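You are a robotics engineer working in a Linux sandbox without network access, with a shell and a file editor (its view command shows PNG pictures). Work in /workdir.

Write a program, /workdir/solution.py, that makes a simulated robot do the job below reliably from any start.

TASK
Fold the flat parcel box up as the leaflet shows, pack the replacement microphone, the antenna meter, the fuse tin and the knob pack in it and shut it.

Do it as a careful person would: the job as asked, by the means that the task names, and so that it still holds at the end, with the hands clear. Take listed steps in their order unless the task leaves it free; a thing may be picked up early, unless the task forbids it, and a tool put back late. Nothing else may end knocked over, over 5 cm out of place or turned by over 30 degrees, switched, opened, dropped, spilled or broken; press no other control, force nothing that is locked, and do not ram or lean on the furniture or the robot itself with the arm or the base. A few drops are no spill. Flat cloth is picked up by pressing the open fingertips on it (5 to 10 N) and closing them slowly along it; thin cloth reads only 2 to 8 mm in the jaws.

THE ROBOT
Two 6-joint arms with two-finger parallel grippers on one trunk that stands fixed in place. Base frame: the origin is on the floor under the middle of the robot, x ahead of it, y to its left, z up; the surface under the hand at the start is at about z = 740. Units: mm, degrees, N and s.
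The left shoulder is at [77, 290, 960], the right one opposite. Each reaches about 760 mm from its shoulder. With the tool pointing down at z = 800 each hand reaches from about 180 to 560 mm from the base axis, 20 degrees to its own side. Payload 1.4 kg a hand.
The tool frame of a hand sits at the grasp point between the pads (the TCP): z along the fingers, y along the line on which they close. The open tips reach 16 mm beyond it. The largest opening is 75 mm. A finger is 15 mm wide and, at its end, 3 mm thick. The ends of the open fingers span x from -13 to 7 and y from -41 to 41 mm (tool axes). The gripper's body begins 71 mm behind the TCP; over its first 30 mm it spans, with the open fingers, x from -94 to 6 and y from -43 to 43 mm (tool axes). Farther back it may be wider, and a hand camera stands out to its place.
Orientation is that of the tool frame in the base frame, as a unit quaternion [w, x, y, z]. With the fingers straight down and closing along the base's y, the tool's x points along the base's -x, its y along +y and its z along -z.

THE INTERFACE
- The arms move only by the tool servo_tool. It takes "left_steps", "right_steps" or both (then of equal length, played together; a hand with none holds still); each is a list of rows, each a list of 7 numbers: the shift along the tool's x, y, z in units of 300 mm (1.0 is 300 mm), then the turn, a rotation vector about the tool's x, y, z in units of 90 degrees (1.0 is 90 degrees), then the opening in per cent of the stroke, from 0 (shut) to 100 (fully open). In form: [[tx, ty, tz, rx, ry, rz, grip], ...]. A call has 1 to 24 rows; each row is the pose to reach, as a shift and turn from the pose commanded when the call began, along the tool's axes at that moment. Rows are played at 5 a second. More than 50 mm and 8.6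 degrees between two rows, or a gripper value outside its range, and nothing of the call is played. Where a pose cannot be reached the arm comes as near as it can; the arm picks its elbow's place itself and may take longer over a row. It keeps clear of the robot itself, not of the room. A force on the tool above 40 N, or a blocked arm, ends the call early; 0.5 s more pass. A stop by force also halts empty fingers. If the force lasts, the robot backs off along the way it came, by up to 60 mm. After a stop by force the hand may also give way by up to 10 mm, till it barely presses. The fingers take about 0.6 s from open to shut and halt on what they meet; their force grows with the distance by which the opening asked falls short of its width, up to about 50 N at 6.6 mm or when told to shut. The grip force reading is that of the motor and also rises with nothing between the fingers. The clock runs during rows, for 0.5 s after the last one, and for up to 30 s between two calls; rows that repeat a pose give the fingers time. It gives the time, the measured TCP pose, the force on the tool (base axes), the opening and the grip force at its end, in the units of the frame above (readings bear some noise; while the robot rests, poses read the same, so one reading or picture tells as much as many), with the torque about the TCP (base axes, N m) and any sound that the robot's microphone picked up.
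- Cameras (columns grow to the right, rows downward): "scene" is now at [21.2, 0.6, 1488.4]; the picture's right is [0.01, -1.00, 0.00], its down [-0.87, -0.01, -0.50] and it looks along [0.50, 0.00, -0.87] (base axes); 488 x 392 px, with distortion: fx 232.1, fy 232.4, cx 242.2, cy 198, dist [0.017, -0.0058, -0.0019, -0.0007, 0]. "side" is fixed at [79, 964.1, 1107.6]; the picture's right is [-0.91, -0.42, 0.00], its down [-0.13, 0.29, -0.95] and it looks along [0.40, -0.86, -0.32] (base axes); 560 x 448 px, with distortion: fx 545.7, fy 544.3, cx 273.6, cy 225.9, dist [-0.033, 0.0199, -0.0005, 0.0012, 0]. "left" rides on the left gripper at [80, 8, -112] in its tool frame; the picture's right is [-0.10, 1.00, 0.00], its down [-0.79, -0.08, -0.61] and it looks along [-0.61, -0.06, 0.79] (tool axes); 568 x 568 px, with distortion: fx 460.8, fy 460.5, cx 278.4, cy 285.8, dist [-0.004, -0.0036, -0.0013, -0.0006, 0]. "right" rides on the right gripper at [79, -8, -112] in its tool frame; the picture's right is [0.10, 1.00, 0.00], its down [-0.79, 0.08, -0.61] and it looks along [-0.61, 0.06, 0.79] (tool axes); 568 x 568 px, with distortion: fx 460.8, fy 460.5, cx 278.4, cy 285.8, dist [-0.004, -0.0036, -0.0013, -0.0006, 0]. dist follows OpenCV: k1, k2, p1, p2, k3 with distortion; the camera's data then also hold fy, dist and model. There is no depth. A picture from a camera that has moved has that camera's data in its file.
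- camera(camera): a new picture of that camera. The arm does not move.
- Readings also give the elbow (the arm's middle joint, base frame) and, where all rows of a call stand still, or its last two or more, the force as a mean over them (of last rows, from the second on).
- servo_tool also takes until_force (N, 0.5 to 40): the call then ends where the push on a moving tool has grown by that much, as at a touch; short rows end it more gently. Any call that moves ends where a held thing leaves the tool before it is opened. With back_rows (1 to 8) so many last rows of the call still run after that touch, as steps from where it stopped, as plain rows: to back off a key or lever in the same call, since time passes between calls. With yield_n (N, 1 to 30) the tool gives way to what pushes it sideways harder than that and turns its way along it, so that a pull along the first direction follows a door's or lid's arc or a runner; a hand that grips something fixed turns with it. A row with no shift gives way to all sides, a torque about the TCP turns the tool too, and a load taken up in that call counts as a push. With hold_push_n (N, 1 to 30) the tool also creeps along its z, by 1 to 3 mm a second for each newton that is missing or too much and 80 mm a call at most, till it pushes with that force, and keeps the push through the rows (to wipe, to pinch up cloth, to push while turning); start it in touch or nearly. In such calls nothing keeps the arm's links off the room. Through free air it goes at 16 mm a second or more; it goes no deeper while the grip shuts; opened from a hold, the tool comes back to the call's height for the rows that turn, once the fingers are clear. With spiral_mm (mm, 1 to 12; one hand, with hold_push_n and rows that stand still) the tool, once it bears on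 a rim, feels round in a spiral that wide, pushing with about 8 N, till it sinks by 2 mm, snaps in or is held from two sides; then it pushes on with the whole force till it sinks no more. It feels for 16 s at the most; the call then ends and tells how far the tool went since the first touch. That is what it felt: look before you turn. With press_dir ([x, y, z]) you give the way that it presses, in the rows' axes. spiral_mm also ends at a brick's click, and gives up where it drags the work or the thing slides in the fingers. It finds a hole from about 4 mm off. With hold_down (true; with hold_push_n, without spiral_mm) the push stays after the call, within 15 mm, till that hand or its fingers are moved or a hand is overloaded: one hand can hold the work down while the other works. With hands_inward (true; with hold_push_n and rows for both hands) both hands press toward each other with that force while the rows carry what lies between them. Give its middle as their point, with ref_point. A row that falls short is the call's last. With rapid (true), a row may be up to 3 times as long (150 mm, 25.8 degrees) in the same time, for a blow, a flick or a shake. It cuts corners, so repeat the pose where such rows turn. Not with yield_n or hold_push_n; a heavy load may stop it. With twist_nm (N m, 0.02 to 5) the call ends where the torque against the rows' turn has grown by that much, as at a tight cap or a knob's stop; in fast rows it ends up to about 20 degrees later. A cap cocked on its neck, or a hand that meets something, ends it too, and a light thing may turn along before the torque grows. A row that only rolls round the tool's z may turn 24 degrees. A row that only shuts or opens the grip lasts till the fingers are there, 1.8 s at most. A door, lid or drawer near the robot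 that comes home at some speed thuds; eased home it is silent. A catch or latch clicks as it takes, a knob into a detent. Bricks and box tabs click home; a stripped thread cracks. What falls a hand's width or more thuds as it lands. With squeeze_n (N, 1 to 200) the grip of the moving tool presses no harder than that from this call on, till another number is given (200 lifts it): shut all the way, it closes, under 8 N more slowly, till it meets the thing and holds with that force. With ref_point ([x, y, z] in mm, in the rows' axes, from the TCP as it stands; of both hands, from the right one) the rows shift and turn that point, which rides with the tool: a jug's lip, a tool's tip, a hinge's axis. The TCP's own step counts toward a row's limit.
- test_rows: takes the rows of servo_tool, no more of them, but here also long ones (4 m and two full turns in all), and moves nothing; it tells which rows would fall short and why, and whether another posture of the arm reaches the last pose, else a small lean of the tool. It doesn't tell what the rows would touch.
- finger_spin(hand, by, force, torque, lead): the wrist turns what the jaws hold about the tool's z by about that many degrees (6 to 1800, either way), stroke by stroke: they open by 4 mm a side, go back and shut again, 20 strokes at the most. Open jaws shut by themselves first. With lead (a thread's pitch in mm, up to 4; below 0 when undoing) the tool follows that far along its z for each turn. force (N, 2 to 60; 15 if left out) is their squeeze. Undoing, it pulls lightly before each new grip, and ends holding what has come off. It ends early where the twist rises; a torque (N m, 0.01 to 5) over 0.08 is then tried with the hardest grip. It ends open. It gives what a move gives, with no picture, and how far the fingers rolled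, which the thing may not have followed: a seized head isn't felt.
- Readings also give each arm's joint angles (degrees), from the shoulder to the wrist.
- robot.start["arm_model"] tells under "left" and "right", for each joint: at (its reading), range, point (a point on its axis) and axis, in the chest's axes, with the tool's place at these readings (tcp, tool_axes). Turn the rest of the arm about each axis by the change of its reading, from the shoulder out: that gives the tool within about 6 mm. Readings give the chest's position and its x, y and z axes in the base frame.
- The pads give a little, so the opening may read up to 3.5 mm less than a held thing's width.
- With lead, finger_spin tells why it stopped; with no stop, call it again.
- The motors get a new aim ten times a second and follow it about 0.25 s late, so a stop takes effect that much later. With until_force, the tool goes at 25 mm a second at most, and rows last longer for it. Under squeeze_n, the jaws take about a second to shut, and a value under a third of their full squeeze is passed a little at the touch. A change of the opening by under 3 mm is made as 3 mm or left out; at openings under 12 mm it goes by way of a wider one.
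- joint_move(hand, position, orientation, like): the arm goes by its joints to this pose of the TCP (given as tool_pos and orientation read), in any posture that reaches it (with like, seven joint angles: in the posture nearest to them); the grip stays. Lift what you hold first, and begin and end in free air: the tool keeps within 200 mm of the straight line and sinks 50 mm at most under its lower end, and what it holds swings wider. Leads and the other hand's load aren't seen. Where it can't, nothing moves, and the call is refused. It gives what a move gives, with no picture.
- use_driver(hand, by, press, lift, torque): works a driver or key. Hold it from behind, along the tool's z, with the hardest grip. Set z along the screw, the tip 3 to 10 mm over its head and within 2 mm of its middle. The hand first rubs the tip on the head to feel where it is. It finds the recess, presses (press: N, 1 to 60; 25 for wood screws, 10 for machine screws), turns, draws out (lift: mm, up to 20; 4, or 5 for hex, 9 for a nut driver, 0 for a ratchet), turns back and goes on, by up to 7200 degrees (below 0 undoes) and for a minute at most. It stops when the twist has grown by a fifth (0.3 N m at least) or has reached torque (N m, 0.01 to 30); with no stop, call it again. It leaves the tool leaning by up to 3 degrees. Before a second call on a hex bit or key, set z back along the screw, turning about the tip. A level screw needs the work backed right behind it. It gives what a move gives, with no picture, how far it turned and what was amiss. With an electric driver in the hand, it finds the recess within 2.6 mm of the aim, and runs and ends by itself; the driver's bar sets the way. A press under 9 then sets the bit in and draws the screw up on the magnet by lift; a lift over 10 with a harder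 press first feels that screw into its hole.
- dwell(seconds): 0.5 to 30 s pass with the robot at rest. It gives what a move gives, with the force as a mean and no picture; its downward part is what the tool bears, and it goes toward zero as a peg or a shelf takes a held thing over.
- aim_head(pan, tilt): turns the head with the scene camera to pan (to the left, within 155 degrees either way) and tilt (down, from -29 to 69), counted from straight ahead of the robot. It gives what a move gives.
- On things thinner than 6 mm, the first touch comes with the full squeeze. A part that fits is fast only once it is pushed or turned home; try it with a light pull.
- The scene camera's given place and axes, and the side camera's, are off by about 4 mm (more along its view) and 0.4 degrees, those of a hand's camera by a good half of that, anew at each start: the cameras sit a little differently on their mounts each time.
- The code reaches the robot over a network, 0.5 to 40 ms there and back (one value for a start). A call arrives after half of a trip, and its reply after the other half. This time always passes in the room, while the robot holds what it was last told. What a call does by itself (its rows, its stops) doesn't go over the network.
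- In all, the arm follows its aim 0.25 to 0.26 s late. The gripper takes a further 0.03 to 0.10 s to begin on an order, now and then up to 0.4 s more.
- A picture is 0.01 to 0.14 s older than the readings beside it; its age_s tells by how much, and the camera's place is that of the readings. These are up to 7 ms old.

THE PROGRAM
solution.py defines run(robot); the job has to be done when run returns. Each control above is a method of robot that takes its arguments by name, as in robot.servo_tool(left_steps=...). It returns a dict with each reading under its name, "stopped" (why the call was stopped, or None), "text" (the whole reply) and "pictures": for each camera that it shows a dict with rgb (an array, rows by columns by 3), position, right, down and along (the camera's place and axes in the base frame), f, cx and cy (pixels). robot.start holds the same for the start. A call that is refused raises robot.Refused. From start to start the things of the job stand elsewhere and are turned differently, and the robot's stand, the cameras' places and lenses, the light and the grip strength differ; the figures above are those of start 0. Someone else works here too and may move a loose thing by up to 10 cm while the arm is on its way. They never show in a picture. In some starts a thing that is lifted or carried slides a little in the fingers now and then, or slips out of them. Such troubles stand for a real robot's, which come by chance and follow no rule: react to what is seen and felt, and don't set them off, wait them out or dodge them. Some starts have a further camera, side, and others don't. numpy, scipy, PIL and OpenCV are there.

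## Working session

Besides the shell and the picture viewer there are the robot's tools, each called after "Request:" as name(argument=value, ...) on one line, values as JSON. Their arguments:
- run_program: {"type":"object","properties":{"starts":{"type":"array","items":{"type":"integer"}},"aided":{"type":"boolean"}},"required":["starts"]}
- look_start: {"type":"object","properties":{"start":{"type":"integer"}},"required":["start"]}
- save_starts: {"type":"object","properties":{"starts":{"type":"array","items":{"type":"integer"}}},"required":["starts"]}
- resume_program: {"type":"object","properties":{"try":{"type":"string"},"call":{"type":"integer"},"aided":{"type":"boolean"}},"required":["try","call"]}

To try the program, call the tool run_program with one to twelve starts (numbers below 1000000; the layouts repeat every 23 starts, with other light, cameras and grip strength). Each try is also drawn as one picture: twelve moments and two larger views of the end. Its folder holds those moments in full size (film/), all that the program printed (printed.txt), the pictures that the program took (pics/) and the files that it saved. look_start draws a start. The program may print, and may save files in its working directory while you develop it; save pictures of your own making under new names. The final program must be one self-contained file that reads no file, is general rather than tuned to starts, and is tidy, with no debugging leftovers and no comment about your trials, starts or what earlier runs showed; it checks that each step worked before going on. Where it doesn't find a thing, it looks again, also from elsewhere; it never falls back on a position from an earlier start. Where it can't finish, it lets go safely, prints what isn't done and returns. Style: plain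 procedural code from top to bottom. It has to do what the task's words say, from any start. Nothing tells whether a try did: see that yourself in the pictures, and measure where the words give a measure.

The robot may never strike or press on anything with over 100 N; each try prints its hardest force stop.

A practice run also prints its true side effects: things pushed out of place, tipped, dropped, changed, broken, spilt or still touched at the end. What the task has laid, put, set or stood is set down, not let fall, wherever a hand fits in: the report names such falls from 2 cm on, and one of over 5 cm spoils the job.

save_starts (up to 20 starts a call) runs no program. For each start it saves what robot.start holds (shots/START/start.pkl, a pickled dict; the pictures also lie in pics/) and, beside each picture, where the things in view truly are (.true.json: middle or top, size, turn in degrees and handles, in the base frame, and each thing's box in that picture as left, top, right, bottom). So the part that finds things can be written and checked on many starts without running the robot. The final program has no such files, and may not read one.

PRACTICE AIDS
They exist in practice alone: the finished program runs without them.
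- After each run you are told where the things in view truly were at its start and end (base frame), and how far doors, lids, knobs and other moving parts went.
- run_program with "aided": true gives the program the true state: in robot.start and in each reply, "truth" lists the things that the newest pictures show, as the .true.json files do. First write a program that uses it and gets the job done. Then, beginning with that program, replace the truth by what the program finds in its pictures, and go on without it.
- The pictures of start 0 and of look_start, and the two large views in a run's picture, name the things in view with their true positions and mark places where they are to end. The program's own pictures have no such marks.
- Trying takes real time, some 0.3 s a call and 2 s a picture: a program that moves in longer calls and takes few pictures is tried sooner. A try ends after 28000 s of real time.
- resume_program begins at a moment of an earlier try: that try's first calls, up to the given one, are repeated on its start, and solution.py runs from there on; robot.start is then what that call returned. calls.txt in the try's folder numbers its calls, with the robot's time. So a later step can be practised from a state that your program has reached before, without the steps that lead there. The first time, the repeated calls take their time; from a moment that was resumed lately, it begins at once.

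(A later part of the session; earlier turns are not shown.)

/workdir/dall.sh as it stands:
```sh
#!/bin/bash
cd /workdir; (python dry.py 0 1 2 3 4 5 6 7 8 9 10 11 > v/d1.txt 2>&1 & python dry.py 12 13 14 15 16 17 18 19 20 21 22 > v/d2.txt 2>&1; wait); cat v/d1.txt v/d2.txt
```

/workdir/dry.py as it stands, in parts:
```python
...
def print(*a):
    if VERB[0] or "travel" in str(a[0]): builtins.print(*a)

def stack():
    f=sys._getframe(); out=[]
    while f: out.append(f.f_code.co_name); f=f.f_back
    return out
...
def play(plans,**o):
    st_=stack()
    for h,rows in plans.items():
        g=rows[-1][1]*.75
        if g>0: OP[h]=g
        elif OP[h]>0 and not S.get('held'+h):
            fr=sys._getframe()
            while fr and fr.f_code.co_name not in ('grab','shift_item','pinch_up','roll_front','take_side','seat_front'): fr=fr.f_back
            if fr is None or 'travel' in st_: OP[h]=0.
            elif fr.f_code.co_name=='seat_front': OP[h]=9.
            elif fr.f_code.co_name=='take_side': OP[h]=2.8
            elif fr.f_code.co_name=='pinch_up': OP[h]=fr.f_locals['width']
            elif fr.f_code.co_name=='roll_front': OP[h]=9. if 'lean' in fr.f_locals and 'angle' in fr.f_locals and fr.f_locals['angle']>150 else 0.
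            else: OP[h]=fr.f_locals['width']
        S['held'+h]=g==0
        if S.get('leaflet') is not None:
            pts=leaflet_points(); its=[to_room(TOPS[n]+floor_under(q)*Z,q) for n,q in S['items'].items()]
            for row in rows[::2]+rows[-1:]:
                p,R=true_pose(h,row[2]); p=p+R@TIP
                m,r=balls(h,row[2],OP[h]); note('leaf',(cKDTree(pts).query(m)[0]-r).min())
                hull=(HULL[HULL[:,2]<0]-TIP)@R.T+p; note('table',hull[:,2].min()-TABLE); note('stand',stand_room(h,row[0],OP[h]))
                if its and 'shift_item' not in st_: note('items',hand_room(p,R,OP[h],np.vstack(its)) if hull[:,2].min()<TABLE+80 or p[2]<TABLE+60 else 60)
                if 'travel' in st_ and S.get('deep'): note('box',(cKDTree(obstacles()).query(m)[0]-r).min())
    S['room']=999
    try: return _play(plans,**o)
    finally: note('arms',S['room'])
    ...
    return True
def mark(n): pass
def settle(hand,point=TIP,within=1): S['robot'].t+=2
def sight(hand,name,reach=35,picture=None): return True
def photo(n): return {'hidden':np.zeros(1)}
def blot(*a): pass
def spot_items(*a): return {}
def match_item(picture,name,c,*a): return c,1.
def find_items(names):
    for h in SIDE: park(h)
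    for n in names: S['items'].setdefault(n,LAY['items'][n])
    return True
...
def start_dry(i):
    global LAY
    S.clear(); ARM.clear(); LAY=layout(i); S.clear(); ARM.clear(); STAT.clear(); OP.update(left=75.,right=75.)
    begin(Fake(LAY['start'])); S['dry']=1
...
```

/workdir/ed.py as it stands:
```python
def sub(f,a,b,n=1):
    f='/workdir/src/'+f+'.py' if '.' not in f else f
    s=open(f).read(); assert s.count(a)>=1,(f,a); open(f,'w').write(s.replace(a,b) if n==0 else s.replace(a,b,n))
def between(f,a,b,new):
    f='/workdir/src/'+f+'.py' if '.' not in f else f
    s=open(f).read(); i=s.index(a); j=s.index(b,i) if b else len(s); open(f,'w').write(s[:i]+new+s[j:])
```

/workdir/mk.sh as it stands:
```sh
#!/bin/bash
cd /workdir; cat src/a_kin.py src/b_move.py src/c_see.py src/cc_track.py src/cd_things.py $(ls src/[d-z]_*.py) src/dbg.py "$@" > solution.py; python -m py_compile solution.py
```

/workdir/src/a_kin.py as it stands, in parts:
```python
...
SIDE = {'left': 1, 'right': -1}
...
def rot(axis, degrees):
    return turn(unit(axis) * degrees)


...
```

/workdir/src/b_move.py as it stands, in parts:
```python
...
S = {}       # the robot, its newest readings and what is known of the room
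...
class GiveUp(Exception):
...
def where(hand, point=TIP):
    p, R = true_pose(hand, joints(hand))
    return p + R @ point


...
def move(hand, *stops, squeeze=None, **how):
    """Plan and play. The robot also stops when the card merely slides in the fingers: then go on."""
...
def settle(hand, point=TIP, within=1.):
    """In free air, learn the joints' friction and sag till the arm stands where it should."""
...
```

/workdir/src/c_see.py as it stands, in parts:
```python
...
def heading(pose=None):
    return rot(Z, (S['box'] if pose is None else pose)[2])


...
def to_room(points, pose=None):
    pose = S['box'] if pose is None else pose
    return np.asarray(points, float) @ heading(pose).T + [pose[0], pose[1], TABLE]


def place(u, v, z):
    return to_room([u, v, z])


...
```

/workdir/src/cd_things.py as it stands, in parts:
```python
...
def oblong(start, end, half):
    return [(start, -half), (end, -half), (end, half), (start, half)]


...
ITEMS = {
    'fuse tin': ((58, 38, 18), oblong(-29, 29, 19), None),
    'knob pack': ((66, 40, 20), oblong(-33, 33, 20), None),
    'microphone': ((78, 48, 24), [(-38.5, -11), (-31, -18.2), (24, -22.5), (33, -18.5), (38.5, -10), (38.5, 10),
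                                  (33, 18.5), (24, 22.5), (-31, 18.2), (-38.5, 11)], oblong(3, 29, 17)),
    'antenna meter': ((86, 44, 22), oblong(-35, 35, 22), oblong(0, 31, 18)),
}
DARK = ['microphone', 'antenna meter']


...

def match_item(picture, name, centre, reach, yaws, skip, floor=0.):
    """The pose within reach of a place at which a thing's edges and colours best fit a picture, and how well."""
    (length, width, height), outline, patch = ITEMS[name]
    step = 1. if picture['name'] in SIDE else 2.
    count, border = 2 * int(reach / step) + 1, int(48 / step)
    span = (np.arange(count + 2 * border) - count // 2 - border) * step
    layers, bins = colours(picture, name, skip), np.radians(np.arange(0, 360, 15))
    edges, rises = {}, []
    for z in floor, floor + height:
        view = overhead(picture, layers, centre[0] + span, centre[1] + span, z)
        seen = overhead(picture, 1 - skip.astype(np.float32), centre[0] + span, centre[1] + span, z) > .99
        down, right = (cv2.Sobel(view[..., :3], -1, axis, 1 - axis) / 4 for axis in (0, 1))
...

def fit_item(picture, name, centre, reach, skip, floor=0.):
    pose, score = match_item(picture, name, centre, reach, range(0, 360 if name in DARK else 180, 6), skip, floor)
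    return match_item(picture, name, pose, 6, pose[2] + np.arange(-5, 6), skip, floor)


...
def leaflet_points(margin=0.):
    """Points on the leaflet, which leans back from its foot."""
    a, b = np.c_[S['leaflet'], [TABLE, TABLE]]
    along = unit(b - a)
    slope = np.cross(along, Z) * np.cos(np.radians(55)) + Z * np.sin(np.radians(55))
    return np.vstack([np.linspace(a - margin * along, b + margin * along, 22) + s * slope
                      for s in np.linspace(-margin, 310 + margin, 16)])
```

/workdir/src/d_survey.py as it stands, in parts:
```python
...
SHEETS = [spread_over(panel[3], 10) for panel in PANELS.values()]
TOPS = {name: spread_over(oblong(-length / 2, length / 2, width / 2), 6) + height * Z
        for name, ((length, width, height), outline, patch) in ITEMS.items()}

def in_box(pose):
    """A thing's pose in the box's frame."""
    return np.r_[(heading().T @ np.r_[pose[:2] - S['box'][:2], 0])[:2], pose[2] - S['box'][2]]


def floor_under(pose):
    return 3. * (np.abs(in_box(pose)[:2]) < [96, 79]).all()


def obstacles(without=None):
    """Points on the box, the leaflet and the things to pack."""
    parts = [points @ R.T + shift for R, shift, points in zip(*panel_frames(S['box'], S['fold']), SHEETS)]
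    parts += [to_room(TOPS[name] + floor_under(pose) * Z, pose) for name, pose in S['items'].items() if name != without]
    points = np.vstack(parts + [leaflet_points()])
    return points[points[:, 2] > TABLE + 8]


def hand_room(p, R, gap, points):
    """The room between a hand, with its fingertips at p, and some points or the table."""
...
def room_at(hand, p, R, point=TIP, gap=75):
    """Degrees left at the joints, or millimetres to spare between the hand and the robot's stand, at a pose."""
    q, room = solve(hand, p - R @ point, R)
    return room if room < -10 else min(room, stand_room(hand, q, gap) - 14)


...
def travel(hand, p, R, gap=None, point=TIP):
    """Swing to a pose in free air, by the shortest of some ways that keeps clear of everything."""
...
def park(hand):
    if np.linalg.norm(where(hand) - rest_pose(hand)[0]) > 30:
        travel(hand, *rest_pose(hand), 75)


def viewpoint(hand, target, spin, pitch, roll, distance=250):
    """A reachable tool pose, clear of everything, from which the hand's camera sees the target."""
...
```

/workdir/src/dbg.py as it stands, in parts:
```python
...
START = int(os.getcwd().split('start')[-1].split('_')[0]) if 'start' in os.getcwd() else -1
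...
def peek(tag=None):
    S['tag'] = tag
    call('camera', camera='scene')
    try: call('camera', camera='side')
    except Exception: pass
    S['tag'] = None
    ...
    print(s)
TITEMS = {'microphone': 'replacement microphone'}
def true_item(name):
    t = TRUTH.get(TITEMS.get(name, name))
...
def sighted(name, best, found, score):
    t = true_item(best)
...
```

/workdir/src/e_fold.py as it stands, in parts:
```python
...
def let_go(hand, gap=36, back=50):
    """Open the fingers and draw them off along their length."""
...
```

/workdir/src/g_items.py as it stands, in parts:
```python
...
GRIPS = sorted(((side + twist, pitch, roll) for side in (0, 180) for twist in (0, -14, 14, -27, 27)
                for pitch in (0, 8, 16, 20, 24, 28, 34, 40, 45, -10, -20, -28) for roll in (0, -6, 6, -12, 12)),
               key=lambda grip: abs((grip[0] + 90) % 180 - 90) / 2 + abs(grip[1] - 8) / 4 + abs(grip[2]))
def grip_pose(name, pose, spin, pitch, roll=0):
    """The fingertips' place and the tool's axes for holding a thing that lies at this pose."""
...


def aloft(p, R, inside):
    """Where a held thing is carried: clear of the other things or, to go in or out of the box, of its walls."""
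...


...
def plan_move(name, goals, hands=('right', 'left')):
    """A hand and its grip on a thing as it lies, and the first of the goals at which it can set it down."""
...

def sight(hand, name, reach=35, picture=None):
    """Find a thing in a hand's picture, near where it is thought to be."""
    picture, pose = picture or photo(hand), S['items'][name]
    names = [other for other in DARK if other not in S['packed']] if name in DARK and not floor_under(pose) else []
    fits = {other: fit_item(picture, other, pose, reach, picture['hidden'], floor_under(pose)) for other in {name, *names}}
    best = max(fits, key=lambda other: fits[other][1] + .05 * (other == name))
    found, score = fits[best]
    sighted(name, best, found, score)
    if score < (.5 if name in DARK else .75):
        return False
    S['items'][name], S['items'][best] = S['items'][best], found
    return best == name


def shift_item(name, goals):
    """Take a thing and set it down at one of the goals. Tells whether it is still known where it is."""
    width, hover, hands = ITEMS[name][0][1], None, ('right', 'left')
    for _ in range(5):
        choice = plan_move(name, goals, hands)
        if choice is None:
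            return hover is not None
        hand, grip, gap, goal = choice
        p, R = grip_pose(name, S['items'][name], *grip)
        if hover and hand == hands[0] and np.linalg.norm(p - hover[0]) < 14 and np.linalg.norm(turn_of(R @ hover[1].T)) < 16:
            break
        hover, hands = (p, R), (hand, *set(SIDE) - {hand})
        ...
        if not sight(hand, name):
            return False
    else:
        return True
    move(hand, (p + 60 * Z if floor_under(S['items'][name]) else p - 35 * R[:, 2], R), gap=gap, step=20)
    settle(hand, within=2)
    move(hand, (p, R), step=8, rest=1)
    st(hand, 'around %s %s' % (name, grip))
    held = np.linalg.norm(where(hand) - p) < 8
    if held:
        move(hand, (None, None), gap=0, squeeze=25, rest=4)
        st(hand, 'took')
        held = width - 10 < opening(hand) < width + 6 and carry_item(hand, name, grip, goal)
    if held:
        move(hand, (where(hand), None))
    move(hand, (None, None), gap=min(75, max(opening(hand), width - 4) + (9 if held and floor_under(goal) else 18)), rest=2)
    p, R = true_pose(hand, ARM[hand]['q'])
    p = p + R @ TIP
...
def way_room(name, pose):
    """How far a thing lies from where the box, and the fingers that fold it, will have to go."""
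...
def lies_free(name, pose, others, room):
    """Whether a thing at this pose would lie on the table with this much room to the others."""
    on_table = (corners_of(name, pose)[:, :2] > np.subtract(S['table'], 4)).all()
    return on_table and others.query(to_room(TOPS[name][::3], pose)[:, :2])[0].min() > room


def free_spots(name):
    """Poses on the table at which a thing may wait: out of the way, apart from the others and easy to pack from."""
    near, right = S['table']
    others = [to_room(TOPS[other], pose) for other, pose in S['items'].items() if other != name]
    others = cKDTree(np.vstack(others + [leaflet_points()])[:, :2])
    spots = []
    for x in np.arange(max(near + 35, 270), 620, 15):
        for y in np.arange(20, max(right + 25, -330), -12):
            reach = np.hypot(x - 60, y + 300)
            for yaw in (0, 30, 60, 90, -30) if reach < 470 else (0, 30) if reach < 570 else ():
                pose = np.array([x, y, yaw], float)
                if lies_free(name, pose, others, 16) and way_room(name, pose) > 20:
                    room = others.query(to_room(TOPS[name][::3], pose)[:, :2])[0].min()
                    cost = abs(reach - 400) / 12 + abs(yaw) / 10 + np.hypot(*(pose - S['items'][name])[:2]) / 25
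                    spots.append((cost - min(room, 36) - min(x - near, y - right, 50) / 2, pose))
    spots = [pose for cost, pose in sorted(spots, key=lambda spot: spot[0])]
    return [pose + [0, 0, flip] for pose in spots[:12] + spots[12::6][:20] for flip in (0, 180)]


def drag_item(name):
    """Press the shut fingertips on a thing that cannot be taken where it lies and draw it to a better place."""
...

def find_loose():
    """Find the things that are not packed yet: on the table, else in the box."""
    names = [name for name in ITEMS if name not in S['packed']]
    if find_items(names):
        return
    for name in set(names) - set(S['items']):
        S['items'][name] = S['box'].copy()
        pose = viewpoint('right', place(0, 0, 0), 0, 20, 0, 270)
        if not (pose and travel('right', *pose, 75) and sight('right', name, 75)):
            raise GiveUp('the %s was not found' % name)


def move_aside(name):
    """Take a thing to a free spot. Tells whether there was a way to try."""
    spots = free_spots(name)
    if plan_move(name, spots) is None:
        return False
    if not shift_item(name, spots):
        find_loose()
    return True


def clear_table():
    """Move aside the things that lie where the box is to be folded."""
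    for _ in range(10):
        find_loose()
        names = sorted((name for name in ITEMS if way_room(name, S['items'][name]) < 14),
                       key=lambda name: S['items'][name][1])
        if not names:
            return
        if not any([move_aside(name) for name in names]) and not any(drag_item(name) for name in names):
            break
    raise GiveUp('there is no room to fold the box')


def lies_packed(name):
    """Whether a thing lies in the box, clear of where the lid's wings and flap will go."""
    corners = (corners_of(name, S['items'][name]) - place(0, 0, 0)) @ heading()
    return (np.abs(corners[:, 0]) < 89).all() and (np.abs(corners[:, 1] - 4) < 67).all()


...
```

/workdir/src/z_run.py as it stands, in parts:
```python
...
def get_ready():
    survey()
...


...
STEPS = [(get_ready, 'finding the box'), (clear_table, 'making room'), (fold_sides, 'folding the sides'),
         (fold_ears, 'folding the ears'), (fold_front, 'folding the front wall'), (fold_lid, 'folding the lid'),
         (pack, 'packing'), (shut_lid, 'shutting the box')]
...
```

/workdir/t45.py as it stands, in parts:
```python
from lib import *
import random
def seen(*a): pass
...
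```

```bash
cd /workdir && sed -i 's/^from lib import \*/exec(open("lib.py").read())/' t45.py && (python t45.py 0 > v/o1.txt 2>&1 & python t45.py 1 > v/o2.txt 2>&1; wait); cat v/o1.txt v/o2.txt | sed 's/\. / /g; s/  */ /g'
```

```text
034_start7 612 n88 f89 b42 l26 ['[0 0 0.] False -> [0 0 0.]', '[ 21 -35 -23.] True -> [4 7 1.]'] 1.3s
036_start7 622 n88 f89 b30 l25 ['[0 0 0.] False -> [0 0 0.]', '[-73 47 21.] True -> [1 6 1.]'] 1.2s
038_start7 647 n88 f89 b42 l32 ['[0 0 0.] False -> [0 0 0.]', '[16 34 2.] False -> [16 34 2.]'] 1.4s
040_start11 619 n56 f0 b0 l0 ['[0 0 0.] False -> [0 0 0.]', '[ 65 47 -25.] True -> [-8 0 -1.]'] 0.8s
040_start14 243 n31 f0 b0 l0 ['[0 0 0.] False -> [0 0 0.]', '[ 54 -70 11.] True -> [ -3 -10 -0.]'] 0.5s
042_start9 524 n85 f13 b0 l0 ['[0 0 0.] False -> [0 0 0.]', '[-49 54 2.] True -> [-2 -2 -1.]'] 0.5s
044_start9 565 n85 f13 b0 l0 ['[0 0 0.] False -> [0 0 0.]', '[-30 -12 -24.] True -> [-1 -3 -0.]'] 0.6s
046_start9 487 n85 f0 b0 l0 ['[0 0 0.] False -> [0 0 0.]', '[-56 26 7.] True -> [-2 -1 -0.]'] 0.7s
052_start9 938 n89 f89 b87 l92 ['[0 0 0.] True -> [-4 -2 2.]', '[ 17 -17 25.] True -> [-3 -2 1.]'] 0.7s
053_start1 738 n89 f90 b42 l25 ['[0 0 0.] False -> [0 0 0.]', '[72 28 8.] True -> [1 3 0.]'] 1.1s
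053_start14 610 n86 f0 b0 l0 ['[0 0 0.] False -> [0 0 0.]', '[ 28 -17 -18.] True -> [-2 -8 0.]'] 0.7s
053_start18 649 n88 f89 b0 l0 ['[0 0 0.] False -> [0 0 0.]', '[33 4 -9.] True -> [-5 -3 -0.]'] 0.6s
053_start2 569 n52 f23 b0 l0 ['[0 0 0.] False -> [0 0 0.]', '[-2 58 22.] True -> [ 1 -7 1.]'] 0.7s
053_start3 590 n86 f0 b0 l0 ['[0 0 0.] False -> [0 0 0.]', '[-21 11 -9.] True -> [5 7 0.]'] 0.7s
055_start3 581 n86 f10 b0 l0 ['[0 0 0.] False -> [0 0 0.]', '[ 14 -24 -5.] True -> [10 8 1.]'] 0.6s
060_start1 738 n89 f89 b24 l33 ['[0 0 0.] False -> [0 0 0.]', '[ 59 -41 6.] True -> [4 2 1.]'] 1.6s
060_start1 938 n89 f89 b87 l92 ['[0 0 0.] False -> [0 0 0.]', '[-62 50 14.] True -> [2 4 1.]'] 1.4s
060_start2 640 n88 f89 b25 l28 ['[0 0 0.] False -> [0 0 0.]', '[-39 56 -22.] True -> [ 4 -9 1.]'] 4.6s
060_start2 839 n89 f89 b89 l90 ['[0 0 0.] False -> [0 0 0.]', '[-25 -52 -2.] True -> [ 0 -12 0.]'] 1.6s
060_start3 259 n45 f0 b0 l0 ['[0 0 0.] False -> [0 0 0.]', '[ 44 -40 -22.] True -> [-3 3 -1.]'] 0.7s
060_start3 1088 n89 f89 b87 l92 ['[0 0 0.] False -> [0 0 0.]', '[-14 -45 -20.] True -> [5 5 0.]'] 0.7s
033_start7 546 n88 f89 b36 l1 ['[0 0 0.] False -> [0 0 0.]', '[ 21 -35 -23.] True -> [3 5 0.]'] 1.1s
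035_start7 616 n88 f89 b43 l26 ['[0 0 0.] True -> [4 9 2.]', '[-73 47 21.] True -> [ 0 14 1.]'] 0.9s
037_start7 684 n91 f89 b87 l87 ['[0 0 0.] True -> [-3 9 -4.]', '[16 34 2.] True -> [ 0 7 -1.]'] 0.6s
039_start7 708 n89 f89 b88 l93 ['[0 0 0.] False -> [0 0 0.]', '[ 65 47 -25.] True -> [-1 14 1.]'] 0.8s
040_start13 321 n50 f0 b0 l0 ['[0 0 0.] False -> [0 0 0.]', '[ 54 -70 11.] True -> [1 8 0.]'] 0.6s
040_start7 190 n29 f0 b0 l0 ['[0 0 0.] False -> [0 0 0.]', '[-49 54 2.] True -> [-5 13 -0.]'] 0.5s
042_start21 700 n86 f43 b3 l0 ['[0 0 0.] False -> [0 0 0.]', '[-30 -12 -24.] True -> [8 3 1.]'] 0.7s
042_start7 515 n88 f89 b0 l0 ['[0 0 0.] False -> [0 0 0.]', '[-56 26 7.] True -> [2 7 0.]'] 0.6s
043_start9 557 n85 f45 b0 l0 ['[0 0 0.] False -> [0 0 0.]', '[ 17 -17 25.] True -> [-1 -2 -0.]'] 0.7s
045_start9 490 n85 f0 b0 l0 ['[0 0 0.] False -> [0 0 0.]', '[72 28 8.] True -> [-3 -3 -0.]'] 0.6s
049_start9 835 n89 f89 b24 l32 ['[0 0 0.] False -> [0 0 0.]', '[ 28 -17 -18.] True -> [-2 -3 1.]'] 1.4s
053_start0 659 n85 f14 b0 l0 ['[0 0 0.] False -> [0 0 0.]', '[33 4 -9.] True -> [-2 3 -0.]'] 0.6s
053_start12 512 n84 f0 b0 l0 ['[0 0 0.] False -> [0 0 0.]', '[-2 58 22.] True -> [ 4 -1 -0.]'] 0.7s
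053_start16 603 n72 f22 b0 l0 ['[0 0 0.] False -> [0 0 0.]', '[-21 11 -9.] True -> [ 0 -1 -0.]'] 0.5s
053_start19 542 n85 f1 b0 l0 ['[0 0 0.] False -> [0 0 0.]', '[ 14 -24 -5.] True -> [ 1 4 -0.]'] 0.6s
053_start21 465 n26 f0 b0 l0 ['[0 0 0.] False -> [0 0 0.]', '[ 59 -41 6.] True -> [ 2 -0 1.]'] 0.4s
053_start5 533 n86 f0 b0 l0 ['[0 0 0.] False -> [0 0 0.]', '[-62 50 14.] True -> [ 7 -0 0.]'] 0.7s
056_start3 641 n84 f17 b0 l0 ['[0 0 0.] False -> [0 0 0.]', '[-39 56 -22.] True -> [6 4 1.]'] 1.2s
060_start0 735 n89 f89 b22 l31 ['[0 0 0.] False -> [0 0 0.]', '[-25 -52 -2.] True -> [ 0 -0 1.]'] 1.5s
060_start0 985 n89 f89 b89 l89 ['[0 0 0.] False -> [0 0 0.]', '[ 44 -40 -22.] True -> [-2 3 1.]'] 0.7s
060_start4 646 n89 f89 b23 l31 ['[0 0 0.] False -> [0 0 0.]', '[-14 -45 -20.] True -> [11 -1 1.]'] 4.6s
060_start4 850 n89 f89 b87 l91 ['[0 0 0.] False -> [0 0 0.]', '[ 12 -30 9.] True -> [11 2 1.]'] 1.1s
```

```bash
cd /workdir && python - <<'E'
from ed import *
sub('cd_things',"ITEMS = {\n","SHAPES = {\n")
sub('cd_things',"""DARK = ['microphone', 'antenna meter']
""","""ITEMS = dict(SHAPES)      # the same for the things as they lie now
DARK = ['microphone', 'antenna meter']


def postures(name):
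    \"\"\"A thing's shapes as it lies upright, on its side and upside down.\"\"\"
    (length, width, height), outline, patch = SHAPES[name]
    end = max(outline)[0]
    shapes = [SHAPES[name], ((length, height, width), oblong(-end, end, height / 2), None)]
    return shapes + [((length, width, height), outline, None)] if patch else shapes
""")
sub('cd_things',"""def match_item(picture, name, centre, reach, yaws, skip, floor=0.):""","""def match_item(picture, name, shape, centre, reach, yaws, skip, floor):""")
sub('cd_things',"""    (length, width, height), outline, patch = ITEMS[name]
    step""","""    (length, width, height), outline, patch = shape
    step""")
between('cd_things','def fit_item','def spot_items','''def fit_item(picture, name, centre, reach, skip, floor=0., shape=None):
    shape = shape or ITEMS[name]
    pose, score = match_item(picture, name, shape, centre, reach, range(0, 360 if shape[2] else 180, 6), skip, floor)
    return match_item(picture, name, shape, pose, 6, pose[2] + np.arange(-5, 6), skip, floor)


''')
between('cd_things',"TOPS = {name","\n\ndef in_box",'''

def top_of(name, pose):
    """Points on the top of a thing that lies on the table."""
    length, width, height = ITEMS[name][0]
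    us, vs = (np.linspace(-size / 2, size / 2, size // 7 + 2) for size in (length, width))
    return to_room(np.stack(np.meshgrid(us, vs, [height]), -1).reshape(-1, 3), pose)
''')
sub('cd_things',"to_room(TOPS[name] + floor_under(pose) * Z, pose)","top_of(name, pose) + floor_under(pose) * Z")
sub('g_items',"to_room(TOPS[name][::3], pose)","top_of(name, pose)",0)
sub('g_items',"to_room(TOPS[other], pose)","top_of(other, pose)")
between('g_items','def sight(','def shift_item','''def sight(hand, name, reach=35, picture=None):
    """Find a thing in a hand's picture, near where it is thought to be. It may be its like, or have tipped over."""
    picture, pose = picture or photo(hand), S['items'][name]
    fit = lambda other, shape=None: fit_item(picture, other, pose, reach, picture['hidden'], floor_under(pose), shape)
    names = [other for other in DARK if other not in S['packed']] if name in DARK and not floor_under(pose) else []
    fits = {other: fit(other) for other in {name, *names}}
    best = max(fits, key=lambda other: fits[other][1] + .05 * (other == name))
    found, score = fits[best]
    least = .5 if name in DARK else .75
    sighted(name, best, found, score)
    for shape in postures(name) if score < 1.2 * least or ITEMS[name] != SHAPES[name] else []:
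        at, match = fit(name, shape)
        print('   posture', shape[0], shape[2] is not None, at, round(match, 2))
        if match > max(least, score) + .1 * (shape != SHAPES[name]):
            best, found, score, ITEMS[name] = name, at, match, shape
    if score < least:
        return False
    S['items'][name], S['items'][best] = S['items'][best], found
    return best == name


''')
sub('g_items',"""    width, hover, hands = ITEMS[name][0][1], None, ('right', 'left')
""","""    hover, hands = None, ('right', 'left')
""")
sub('g_items',"""    held = np.linalg.norm(where(hand) - p) < 8
""","""    held, width = np.linalg.norm(where(hand) - p) < 8, ITEMS[name][0][1]
""")
between('g_items','def find_loose','def move_aside','''def find_loose():
    """Find the things that are not packed yet: on the table, else in the box, else tipped over on the table."""
    names = [name for name in ITEMS if name not in S['packed']]
    find_items(names)
    for name in set(names) - set(S['items']):
        S['items'][name] = S['box'].copy()
        pose = viewpoint('right', place(0, 0, 0), 0, 20, 0, 270)
        if pose and travel('right', *pose, 75) and sight('right', name, 75):
            continue
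        del S['items'][name]
        for shape in postures(name)[::-1]:
            ITEMS[name] = shape
            if find_items([name]):
                break
        else:
            raise GiveUp('the %s was not found' % name)


''')
between('g_items','def clear_table','def lies_packed','''def clear_table():
    """Move aside the things that lie where the box is to be folded, or so far off that it would bar the way to them."""
    for attempt in range(12):
        find_loose()
        names = sorted(ITEMS, key=lambda name: S['items'][name][1])
        barring = [name for name in names if way_room(name, S['items'][name]) < 14]
        far = [name for name in names if name not in barring and np.hypot(*S['items'][name][:2] - [60, -300]) > 645]
        if any([move_aside(name) for name in barring + far * (attempt < 5)]):
            continue
        if not barring:
            return
        if not any(drag_item(name) for name in barring):
            break
    raise GiveUp('there is no room to fold the box')


''')
sub('dry.py',"to_room(TOPS[n]+floor_under(q)*Z,q)","top_of(n,q)")
sub('dry.py',"def mark(n): pass","def mark(n): pass\n_drag=drag_item\ndef drag_item(n):\n    r=_drag(n); builtins.print('   drag',n,r); return r\n_shift=shift_item\ndef shift_item(n,g):\n    a=S['items'][n].copy(); c=plan_move(n,g); r=_shift(n,g)\n    if not floor_under(g[0]): builtins.print('   aside',n,S['fold']['front']>0,c[:2],a.round(),S['items'][n].round())\n    return r")
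E
grep -n TOPS -r src; ./mk.sh && time ./dall.sh | sed 's/\. / /g; s/  */ /g' | cut -c1-200
```

```text
src/g_items.py:154:    return on_table and others.query(to_room(TOPS[name][::3], pose)[:, :2])[0].min() > room
src/g_items.py:160:    others = [to_room(TOPS[other], pose) for other, pose in S['items'].items() if other != name]
src/g_items.py:169:                    room = others.query(to_room(TOPS[name][::3], pose)[:, :2])[0].min()
src/d_survey.py:17:TOPS = {name: spread_over(oblong(-length / 2, length / 2, width / 2), 6) + height * Z
src/d_survey.py:33:    parts += [to_room(TOPS[name] + floor_under(pose) * Z, pose) for name, pose in S['items'].items() if name != without]
0 t=1211 calls=443 cpu=17 pack stand=15
1 t=1202 calls=441 cpu=19 lift_front items=-2
2 t=1205 calls=438 cpu=12 slide_blank -eased=0
3 t=1252 calls=462 cpu=11 
4 t=1158 calls=423 cpu=11 
5 t=1204 calls=438 cpu=9 slide_blank -eased=0
6 t=1229 calls=455 cpu=19 pinch_up stand=14
7 t=1209 calls=443 cpu=10 
8 t=1184 calls=434 cpu=16 pack stand=15
9 t=1205 calls=441 cpu=13 sweep_side.t leaf=23 | sweep_side leaf=0 | pinch_up.t leaf=20 | pinch_up leaf=-8 | hold_down stand=10 | crease_top.t stand=5
10 t=1175 calls=426 cpu=16 pinch_up leaf=18
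11 t=1260 calls=471 cpu=12 pinch_up stand=2 | hold_down stand=10 | crease_top.t stand=5
12 t=1165 calls=424 cpu=12 pinch_up stand=14
13 t=1244 calls=461 cpu=16 slide_blank stand=8
14 t=1309 calls=494 cpu=15 slide_blank -eased=0 | lift_front items=0 | pack items=-1
15 t=1236 calls=457 cpu=15 clear_table leaf=17
16 t=1198 calls=440 cpu=10 lift_front items=0
17 t=1228 calls=456 cpu=10 lift_front items=-2 | pack.t stand=11
18 t=1284 calls=477 cpu=12 lift_front items=0
19 t=1162 calls=423 cpu=10 pinch_up stand=2 | hold_down stand=10 | crease_top.t stand=5
20 t=1268 calls=469 cpu=18 slide_blank -eased=0 | lift_front items=0
21 t=1239 calls=458 cpu=17 slide_blank stand=11 | lift_front items=-3 | pack stand=15
22 t=1256 calls=469 cpu=18 lift_front items=0Traceback (most recent call last):
  File "<stdin>", line 26, in <module>
  File "/workdir/ed.py", line 6, in between
    s=open(f).read(); i=s.index(a); j=s.index(b,i) if b else len(s); open(f,'w').write(s[:i]+new+s[j:])
                        ~~~~~~~^^^
ValueError: substring not found

real	2m52.713s
user	3m27.446s
sys	0m0.253s
```

```bash
cd /workdir && python - <<'E'
from ed import *
between('d_survey',"TOPS = {name","\n\ndef in_box",'''

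def top_of(name, pose):
    """Points on the top of a thing that lies on the table."""
    length, width, height = ITEMS[name][0]
    us, vs = (np.linspace(-size / 2, size / 2, size // 7 + 2) for size in (length, width))
    return to_room(np.stack(np.meshgrid(us, vs, [height]), -1).reshape(-1, 3), pose)
''')
sub('d_survey',"to_room(TOPS[name] + floor_under(pose) * Z, pose)","top_of(name, pose) + floor_under(pose) * Z")
sub('g_items',"to_room(TOPS[name][::3], pose)","top_of(name, pose)",0)
sub('g_items',"to_room(TOPS[other], pose)","top_of(other, pose)")
between('g_items','def sight(','def shift_item','''def sight(hand, name, reach=35, picture=None):
    """Find a thing in a hand's picture, near where it is thought to be. It may be its like, or have tipped over."""
    picture, pose = picture or photo(hand), S['items'][name]
    fit = lambda other, shape=None: fit_item(picture, other, pose, reach, picture['hidden'], floor_under(pose), shape)
    names = [other for other in DARK if other not in S['packed']] if name in DARK and not floor_under(pose) else []
    fits = {other: fit(other) for other in {name, *names}}
    best = max(fits, key=lambda other: fits[other][1] + .05 * (other == name))
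    found, score = fits[best]
    least = .5 if name in DARK else .75
    sighted(name, best, found, score)
    for shape in postures(name) if score < 1.2 * least or ITEMS[name] != SHAPES[name] else []:
        at, match = fit(name, shape)
        print('   posture', shape[0], shape[2] is not None, at, round(match, 2))
        if match > max(least, score) + .1 * (shape != SHAPES[name]):
            best, found, score, ITEMS[name] = name, at, match, shape
    if score < least:
        return False
    S['items'][name], S['items'][best] = S['items'][best], found
    return best == name


''')
sub('g_items',"""    width, hover, hands = ITEMS[name][0][1], None, ('right', 'left')
""","""    hover, hands = None, ('right', 'left')
""")
sub('g_items',"""    held = np.linalg.norm(where(hand) - p) < 8
""","""    held, width = np.linalg.norm(where(hand) - p) < 8, ITEMS[name][0][1]
""")
between('g_items','def find_loose','def move_aside','''def find_loose():
    """Find the things that are not packed yet: on the table, else in the box, else tipped over on the table."""
    names = [name for name in ITEMS if name not in S['packed']]
    find_items(names)
    for name in set(names) - set(S['items']):
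        S['items'][name] = S['box'].copy()
        pose = viewpoint('right', place(0, 0, 0), 0, 20, 0, 270)
        if pose and travel('right', *pose, 75) and sight('right', name, 75):
            continue
        del S['items'][name]
        for shape in postures(name)[::-1]:
            ITEMS[name] = shape
            if find_items([name]):
                break
        else:
            raise GiveUp('the %s was not found' % name)


''')
between('g_items','def clear_table','def lies_packed','''def clear_table():
    """Move aside the things that lie where the box is to be folded, or so far off that it would bar the way to them."""
    for attempt in range(12):
        find_loose()
        names = sorted(ITEMS, key=lambda name: S['items'][name][1])
        barring = [name for name in names if way_room(name, S['items'][name]) < 14]
        far = [name for name in names if name not in barring and np.hypot(*S['items'][name][:2] - [60, -300]) > 645]
        if any([move_aside(name) for name in barring + far * (attempt < 5)]):
            continue
        if not barring:
            return
        if not any(drag_item(name) for name in barring):
            break
    raise GiveUp('there is no room to fold the box')


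''')
sub('dry.py',"to_room(TOPS[n]+floor_under(q)*Z,q)","top_of(n,q)")
sub('dry.py',"def mark(n): pass","def mark(n): pass\n_drag=drag_item\ndef drag_item(n):\n    r=_drag(n); builtins.print('   drag',n,r); return r\n_shift=shift_item\ndef shift_item(n,g):\n    a=S['items'][n].copy(); c=plan_move(n,g); r=_shift(n,g)\n    if not floor_under(g[0]) and (np.hypot(*a[:2]-[60,-300])>600 or c[0]=='left'): builtins.print('   aside',n,S['fold']['front']>0,c[:2],a.round(),S['items'][n].round())\n    return r")
E
grep -n TOPS -r src; ./mk.sh && time ./dall.sh | sed 's/\. / /g; s/  */ /g' | cut -c1-200
```

```text
0 t=1211 calls=443 cpu=13 pack stand=15
1 t=1202 calls=441 cpu=12 lift_front items=-2
2 t=1205 calls=438 cpu=10 slide_blank -eased=0
3 t=1252 calls=462 cpu=11 
4 t=1158 calls=423 cpu=9 
5 t=1204 calls=438 cpu=10 slide_blank -eased=0
 aside knob pack True ('right', (180, 40, 0)) [634 -25 20.] [ 450 -184 0.]
6 t=1229 calls=455 cpu=20 pinch_up stand=14
7 t=1209 calls=443 cpu=10 
8 t=1184 calls=434 cpu=8 pack stand=15
9 t=1205 calls=441 cpu=13 sweep_side.t leaf=23 | sweep_side leaf=0 | pinch_up.t leaf=20 | pinch_up leaf=-8 | hold_down stand=10 | crease_top.t stand=5
10 t=1175 calls=426 cpu=13 pinch_up leaf=18
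11 t=1267 calls=472 cpu=19 pinch_up stand=2 | hold_down stand=10 | crease_top.t stand=5
12 t=1165 calls=424 cpu=17 pinch_up stand=14
13 t=1242 calls=460 cpu=19 slide_blank stand=8
 aside antenna meter False ('right', (14, 40, -12)) [ 684 -102 158.] [ 592 -148 210.]
 drag fuse tin True
14 t=1306 calls=493 cpu=15 slide_blank -eased=0 | lift_front items=0 | pack items=-1
 aside fuse tin False ('right', (207, 45, -6)) [625 15 -36.] [560 -52 0.]
15 t=1236 calls=457 cpu=13 clear_table leaf=17
16 t=1198 calls=440 cpu=19 lift_front items=0
17 t=1228 calls=456 cpu=13 lift_front items=-2 | pack.t stand=11
 aside fuse tin False ('left', (0, 40, -6)) [608 115 93.] [555 -40 180.]
18 t=1284 calls=477 cpu=9 lift_front items=0
19 t=1162 calls=423 cpu=11 pinch_up stand=2 | hold_down stand=10 | crease_top.t stand=5
 aside fuse tin False ('right', (0, 45, 0)) [622 25 196.] [ 448 -184 180.]
20 t=1268 calls=469 cpu=17 slide_blank -eased=0 | lift_front items=0
21 t=1241 calls=459 cpu=21 slide_blank stand=11 | lift_front items=-3 | pack stand=15
 aside knob pack True ('right', (166, 45, 12)) [627 59 75.] [ 577 -124 0.]
22 t=1256 calls=469 cpu=17 lift_front items=0
real	2m58.059s
user	3m34.412s
sys	0m0.392s
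```

```bash
cd /workdir && cat > t46.py <<'E'
exec(open('dry.py').read().split("if __name__")[0])
start_dry(14); get_ready(); clear_table()
name='fuse tin'; pose=S['items'][name]; pts=obstacles(name)
builtins.print(S['items'],S['leaflet'],LAY['seen'],S['table'],S['work'])
for hand in SIDE:
    rows=[]
    for g in GRIPS:
        p,R=grip_pose(name,pose,*g)
        rows.append((min(room_at(hand,at,R) for at in (p,p-65*R[:,2],aloft(p,R,False),aloft(p,R,True))),hand_room(p,R,75,pts),g))
    rows.sort(key=lambda r:-min(r[0],r[1]))
    builtins.print(hand,[(round(a,1),round(b,1),g) for a,b,g in rows[:5]])
sp=free_spots(name); builtins.print(len(sp),[s.round().tolist() for s in sp[::2]])
for s in sp[::2]:
    builtins.print(s,[ (f,round(min(room_at('left',*grip_pose(name,s,f,pi)),99)),round(hand_room(*grip_pose(name,s,f,pi),56,pts))) for f in (0,180) for pi in (45,)],end=' | ')
E
python t46.py | sed 's/np.float64//g; s/\. / /g; s/  */ /g' | cut -c1-2500
```

```text
 aside antenna meter False ('right', (14, 40, -12)) [ 684 -102 158.] [ 592 -148 210.]
{'fuse tin': array([649., 29., -52.]), 'knob pack': array([532., -76., 0.]), 'microphone': array([ 412., -112., 180.]), 'antenna meter': array([ 592., -148., 210.])} [[726.4 140 ]
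 [673.59 554 ]] [[725.84 140 ]
 [708.4 284 ]] ((302.0), (-187.0)) [396 175 0.]
left [((15.8), (12.9), (180, 45, -12)), ((16.9), (12.9), (194, 45, -12)), ((13.7), (12.9), (207, 45, -12)), ((13.4), (12.9), (207, 45, 12)), ((14.5), (12.8), (194, 45, -6))]
right [((-12.4), (12.9), (207, 45, -12)), ((-13.6), (9.5), (27, -28, 12)), ((-17.2), (25.5), (207, 40, -12)), ((-19.9), (24.3), (27, -20, 12)), ((-21.8), (12.8), (207, 45, -6))]
26 [[502.0, -148.0, 90.0], [487.0, -148.0, 60.0], [487.0, -160.0, 30.0], [502.0, -148.0, 60.0], [487.0, -148.0, 90.0], [502.0, -160.0, 90.0], [337.0, -160.0, -30.0], [487.0, -160.0, 90.0], [337.0, -112.0, 90.0], [337.0, -124.0, 90.0], [337.0, -136.0, 90.0], [337.0, -148.0, 90.0], [337.0, -160.0, 90.0]]
[ 502 -148 90.] [(0, 2, 8), (180, -106, 7)] | [ 487 -148 60.] [(0, -29, 4), (180, -74, 2)] | [ 487 -160 30.] [(0, -74, -5), (180, -38, 2)] | [ 502 -148 60.] [(0, -35, 1), (180, -78, 11)] | [ 487 -148 90.] [(0, 9, -1), (180, -102, 5)] | [ 502 -160 90.] [(0, -1, 6), (180, -111, 9)] | [ 337 -160 -30.] [(0, -69, 2), (180, -2, 12)] | [ 487 -160 90.] [(0, 5, -1), (180, -106, 13)] | [ 337 -112 90.] [(0, 60, -1), (180, -47, -1)] | [ 337 -124 90.] [(0, 61, -1), (180, -52, 0)] | [ 337 -136 90.] [(0, 62, -1), (180, -57, 2)] | [ 337 -148 90.] [(0, 62, -1), (180, -63, 5)] | [ 337 -160 90.] [(0, 60, -1), (180, -68, 13)] | 
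```

```bash
cd /workdir && python - <<'E'
from ed import *
between('g_items','def free_spots','def drag_item','''def reach_to(pose):
    """How far a place is from the right shoulder."""
    return np.hypot(pose[0] - 60, pose[1] + 300)


def free_spots(name):
    """Poses on the table at which a thing may wait: out of the way, apart from the others and easier to pack from."""
    (near, right), now = S['table'], S['items'][name]
    others = [top_of(other, pose) for other, pose in S['items'].items() if other != name]
    others = cKDTree(np.vstack(others + [leaflet_points()])[:, :2])
    spots = []
    for x in np.arange(max(near + 35, 270), 640, 15):
        for y in np.arange(20, max(right + 25, -330), -12):
            reach = reach_to((x, y))
            for yaw in (0, 30, 60, 90, -30) if reach < 470 else (0, 30) if reach < 570 else (
                    (0, -20) if reach < min(630, reach_to(now) - 40) else ()):
                pose = np.array([x, y, yaw], float)
                if lies_free(name, pose, others, 16) and way_room(name, pose) > 20:
                    room = others.query(top_of(name, pose)[:, :2])[0].min()
                    cost = abs(reach - 400) / 12 + 50 * (reach >= 570) + abs(yaw) / 10 + np.hypot(*(pose - now)[:2]) / 25
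                    spots.append((cost - min(room, 36) - min(x - near, y - right, 50) / 2, pose))
    spots = [pose for cost, pose in sorted(spots, key=lambda spot: spot[0])]
    return [pose + [0, 0, flip] for pose in spots[:12] + spots[12::len(spots) // 30 + 1] for flip in (0, 180)]


''')
sub('g_items',"np.hypot(*S['items'][name][:2] - [60, -300]) > 645","reach_to(S['items'][name]) > 645")
E
./mk.sh; (python dry.py 14 18 > v/d1.txt & python dry.py 22 15 > v/d2.txt; wait); cat v/d1.txt v/d2.txt | sed 's/\. / /g; s/  */ /g' | cut -c1-200
```

```text
 aside antenna meter False ('right', (14, 40, -12)) [ 684 -102 158.] [ 592 -148 210.]
 aside fuse tin False ('left', (180, 45, 0)) [649 29 -52.] [607 -4 0.]
 aside fuse tin True ('right', (207, 34, 0)) [607 -4 0.] [ 577 -124 0.]
14 t=1342 calls=514 cpu=18 slide_blank -eased=0 | lift_front items=0
 aside fuse tin False ('left', (0, 40, -6)) [608 115 93.] [555 -40 180.]
18 t=1284 calls=477 cpu=9 lift_front items=0
 aside knob pack False ('left', (27, 45, -6)) [627 59 75.] [592 -4 180.]
 aside knob pack True ('right', (27, 34, 0)) [592 -4 180.] [ 577 -124 180.]
22 t=1291 calls=486 cpu=21 lift_front items=0
 aside fuse tin False ('right', (207, 45, -6)) [625 15 -36.] [560 -52 0.]
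15 t=1236 calls=457 cpu=15 clear_table leaf=17
```

```bash
cd /workdir && cat > x_t.py <<'E'

def tumble(name, roll, sign=None):
    find_loose()
    choice = plan_move(name, [S['items'][name]], ('right',))
    if not choice: return print('TUMBLE no grip', name)
    hand, grip, gap, goal = choice
    p, R = grip_pose(name, S['items'][name], *grip)
    travel(hand, p - 65 * R[:, 2], R, gap); settle(hand, within=3)
    if not sight(hand, name): return print('TUMBLE not seen', name)
    p, R = grip_pose(name, S['items'][name], *grip)
    move(hand, (p - 35 * R[:, 2], R)); settle(hand, within=2); move(hand, (p, R), step=8, rest=1)
    move(hand, (None, None), gap=0, squeeze=25, rest=4)
    axis = heading(S['items'][name])[:, 0]
    if sign is not None and axis @ sign[0] < 0: axis = -axis
    pts = obstacles(name)
    opts = [(min(room_at(hand, p + 62 * Z, rot(axis, s * roll) @ R), room_at(hand, p + 130 * Z, rot(axis, s * roll) @ R), hand_room(p + 62 * Z, rot(axis, s * roll) @ R, 75, pts)), s) for s in ((1, -1) if sign is None else (sign[1],))]
    room, s = max(opts); print('TUMBLE', name, opts)
    R2 = rot(axis, s * roll) @ R if room > 0 else R
    move(hand, (p + 75 * Z, R), (p + 62 * Z if room > 0 else p, R2), step=15, angle=5)
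    move(hand, (None, None), gap=75, rest=3)
    move(hand, (p + 130 * Z, R2), (p + 130 * Z, R), step=15)
    return axis, s
_pack = pack
def pack():
    if START in (10, 12, 19) and not S.get('tumbled'):
        S['tumbled'] = 1
        try:
            tumble('microphone', 70)
            s = tumble('antenna meter', 70)
            if s and START != 12: tumble('antenna meter', 70, s)
            tumble('knob pack' if START != 19 else 'fuse tin', 70)
        except GiveUp as e: print('TUMBLE', e); let_go('right', 75)
        park('right'); peek('tumbled'); mark('tumbled')
    _pack()
STEPS[6] = (pack, 'packing')
E
./mk.sh x_t.py
```

```text
(no output)
```

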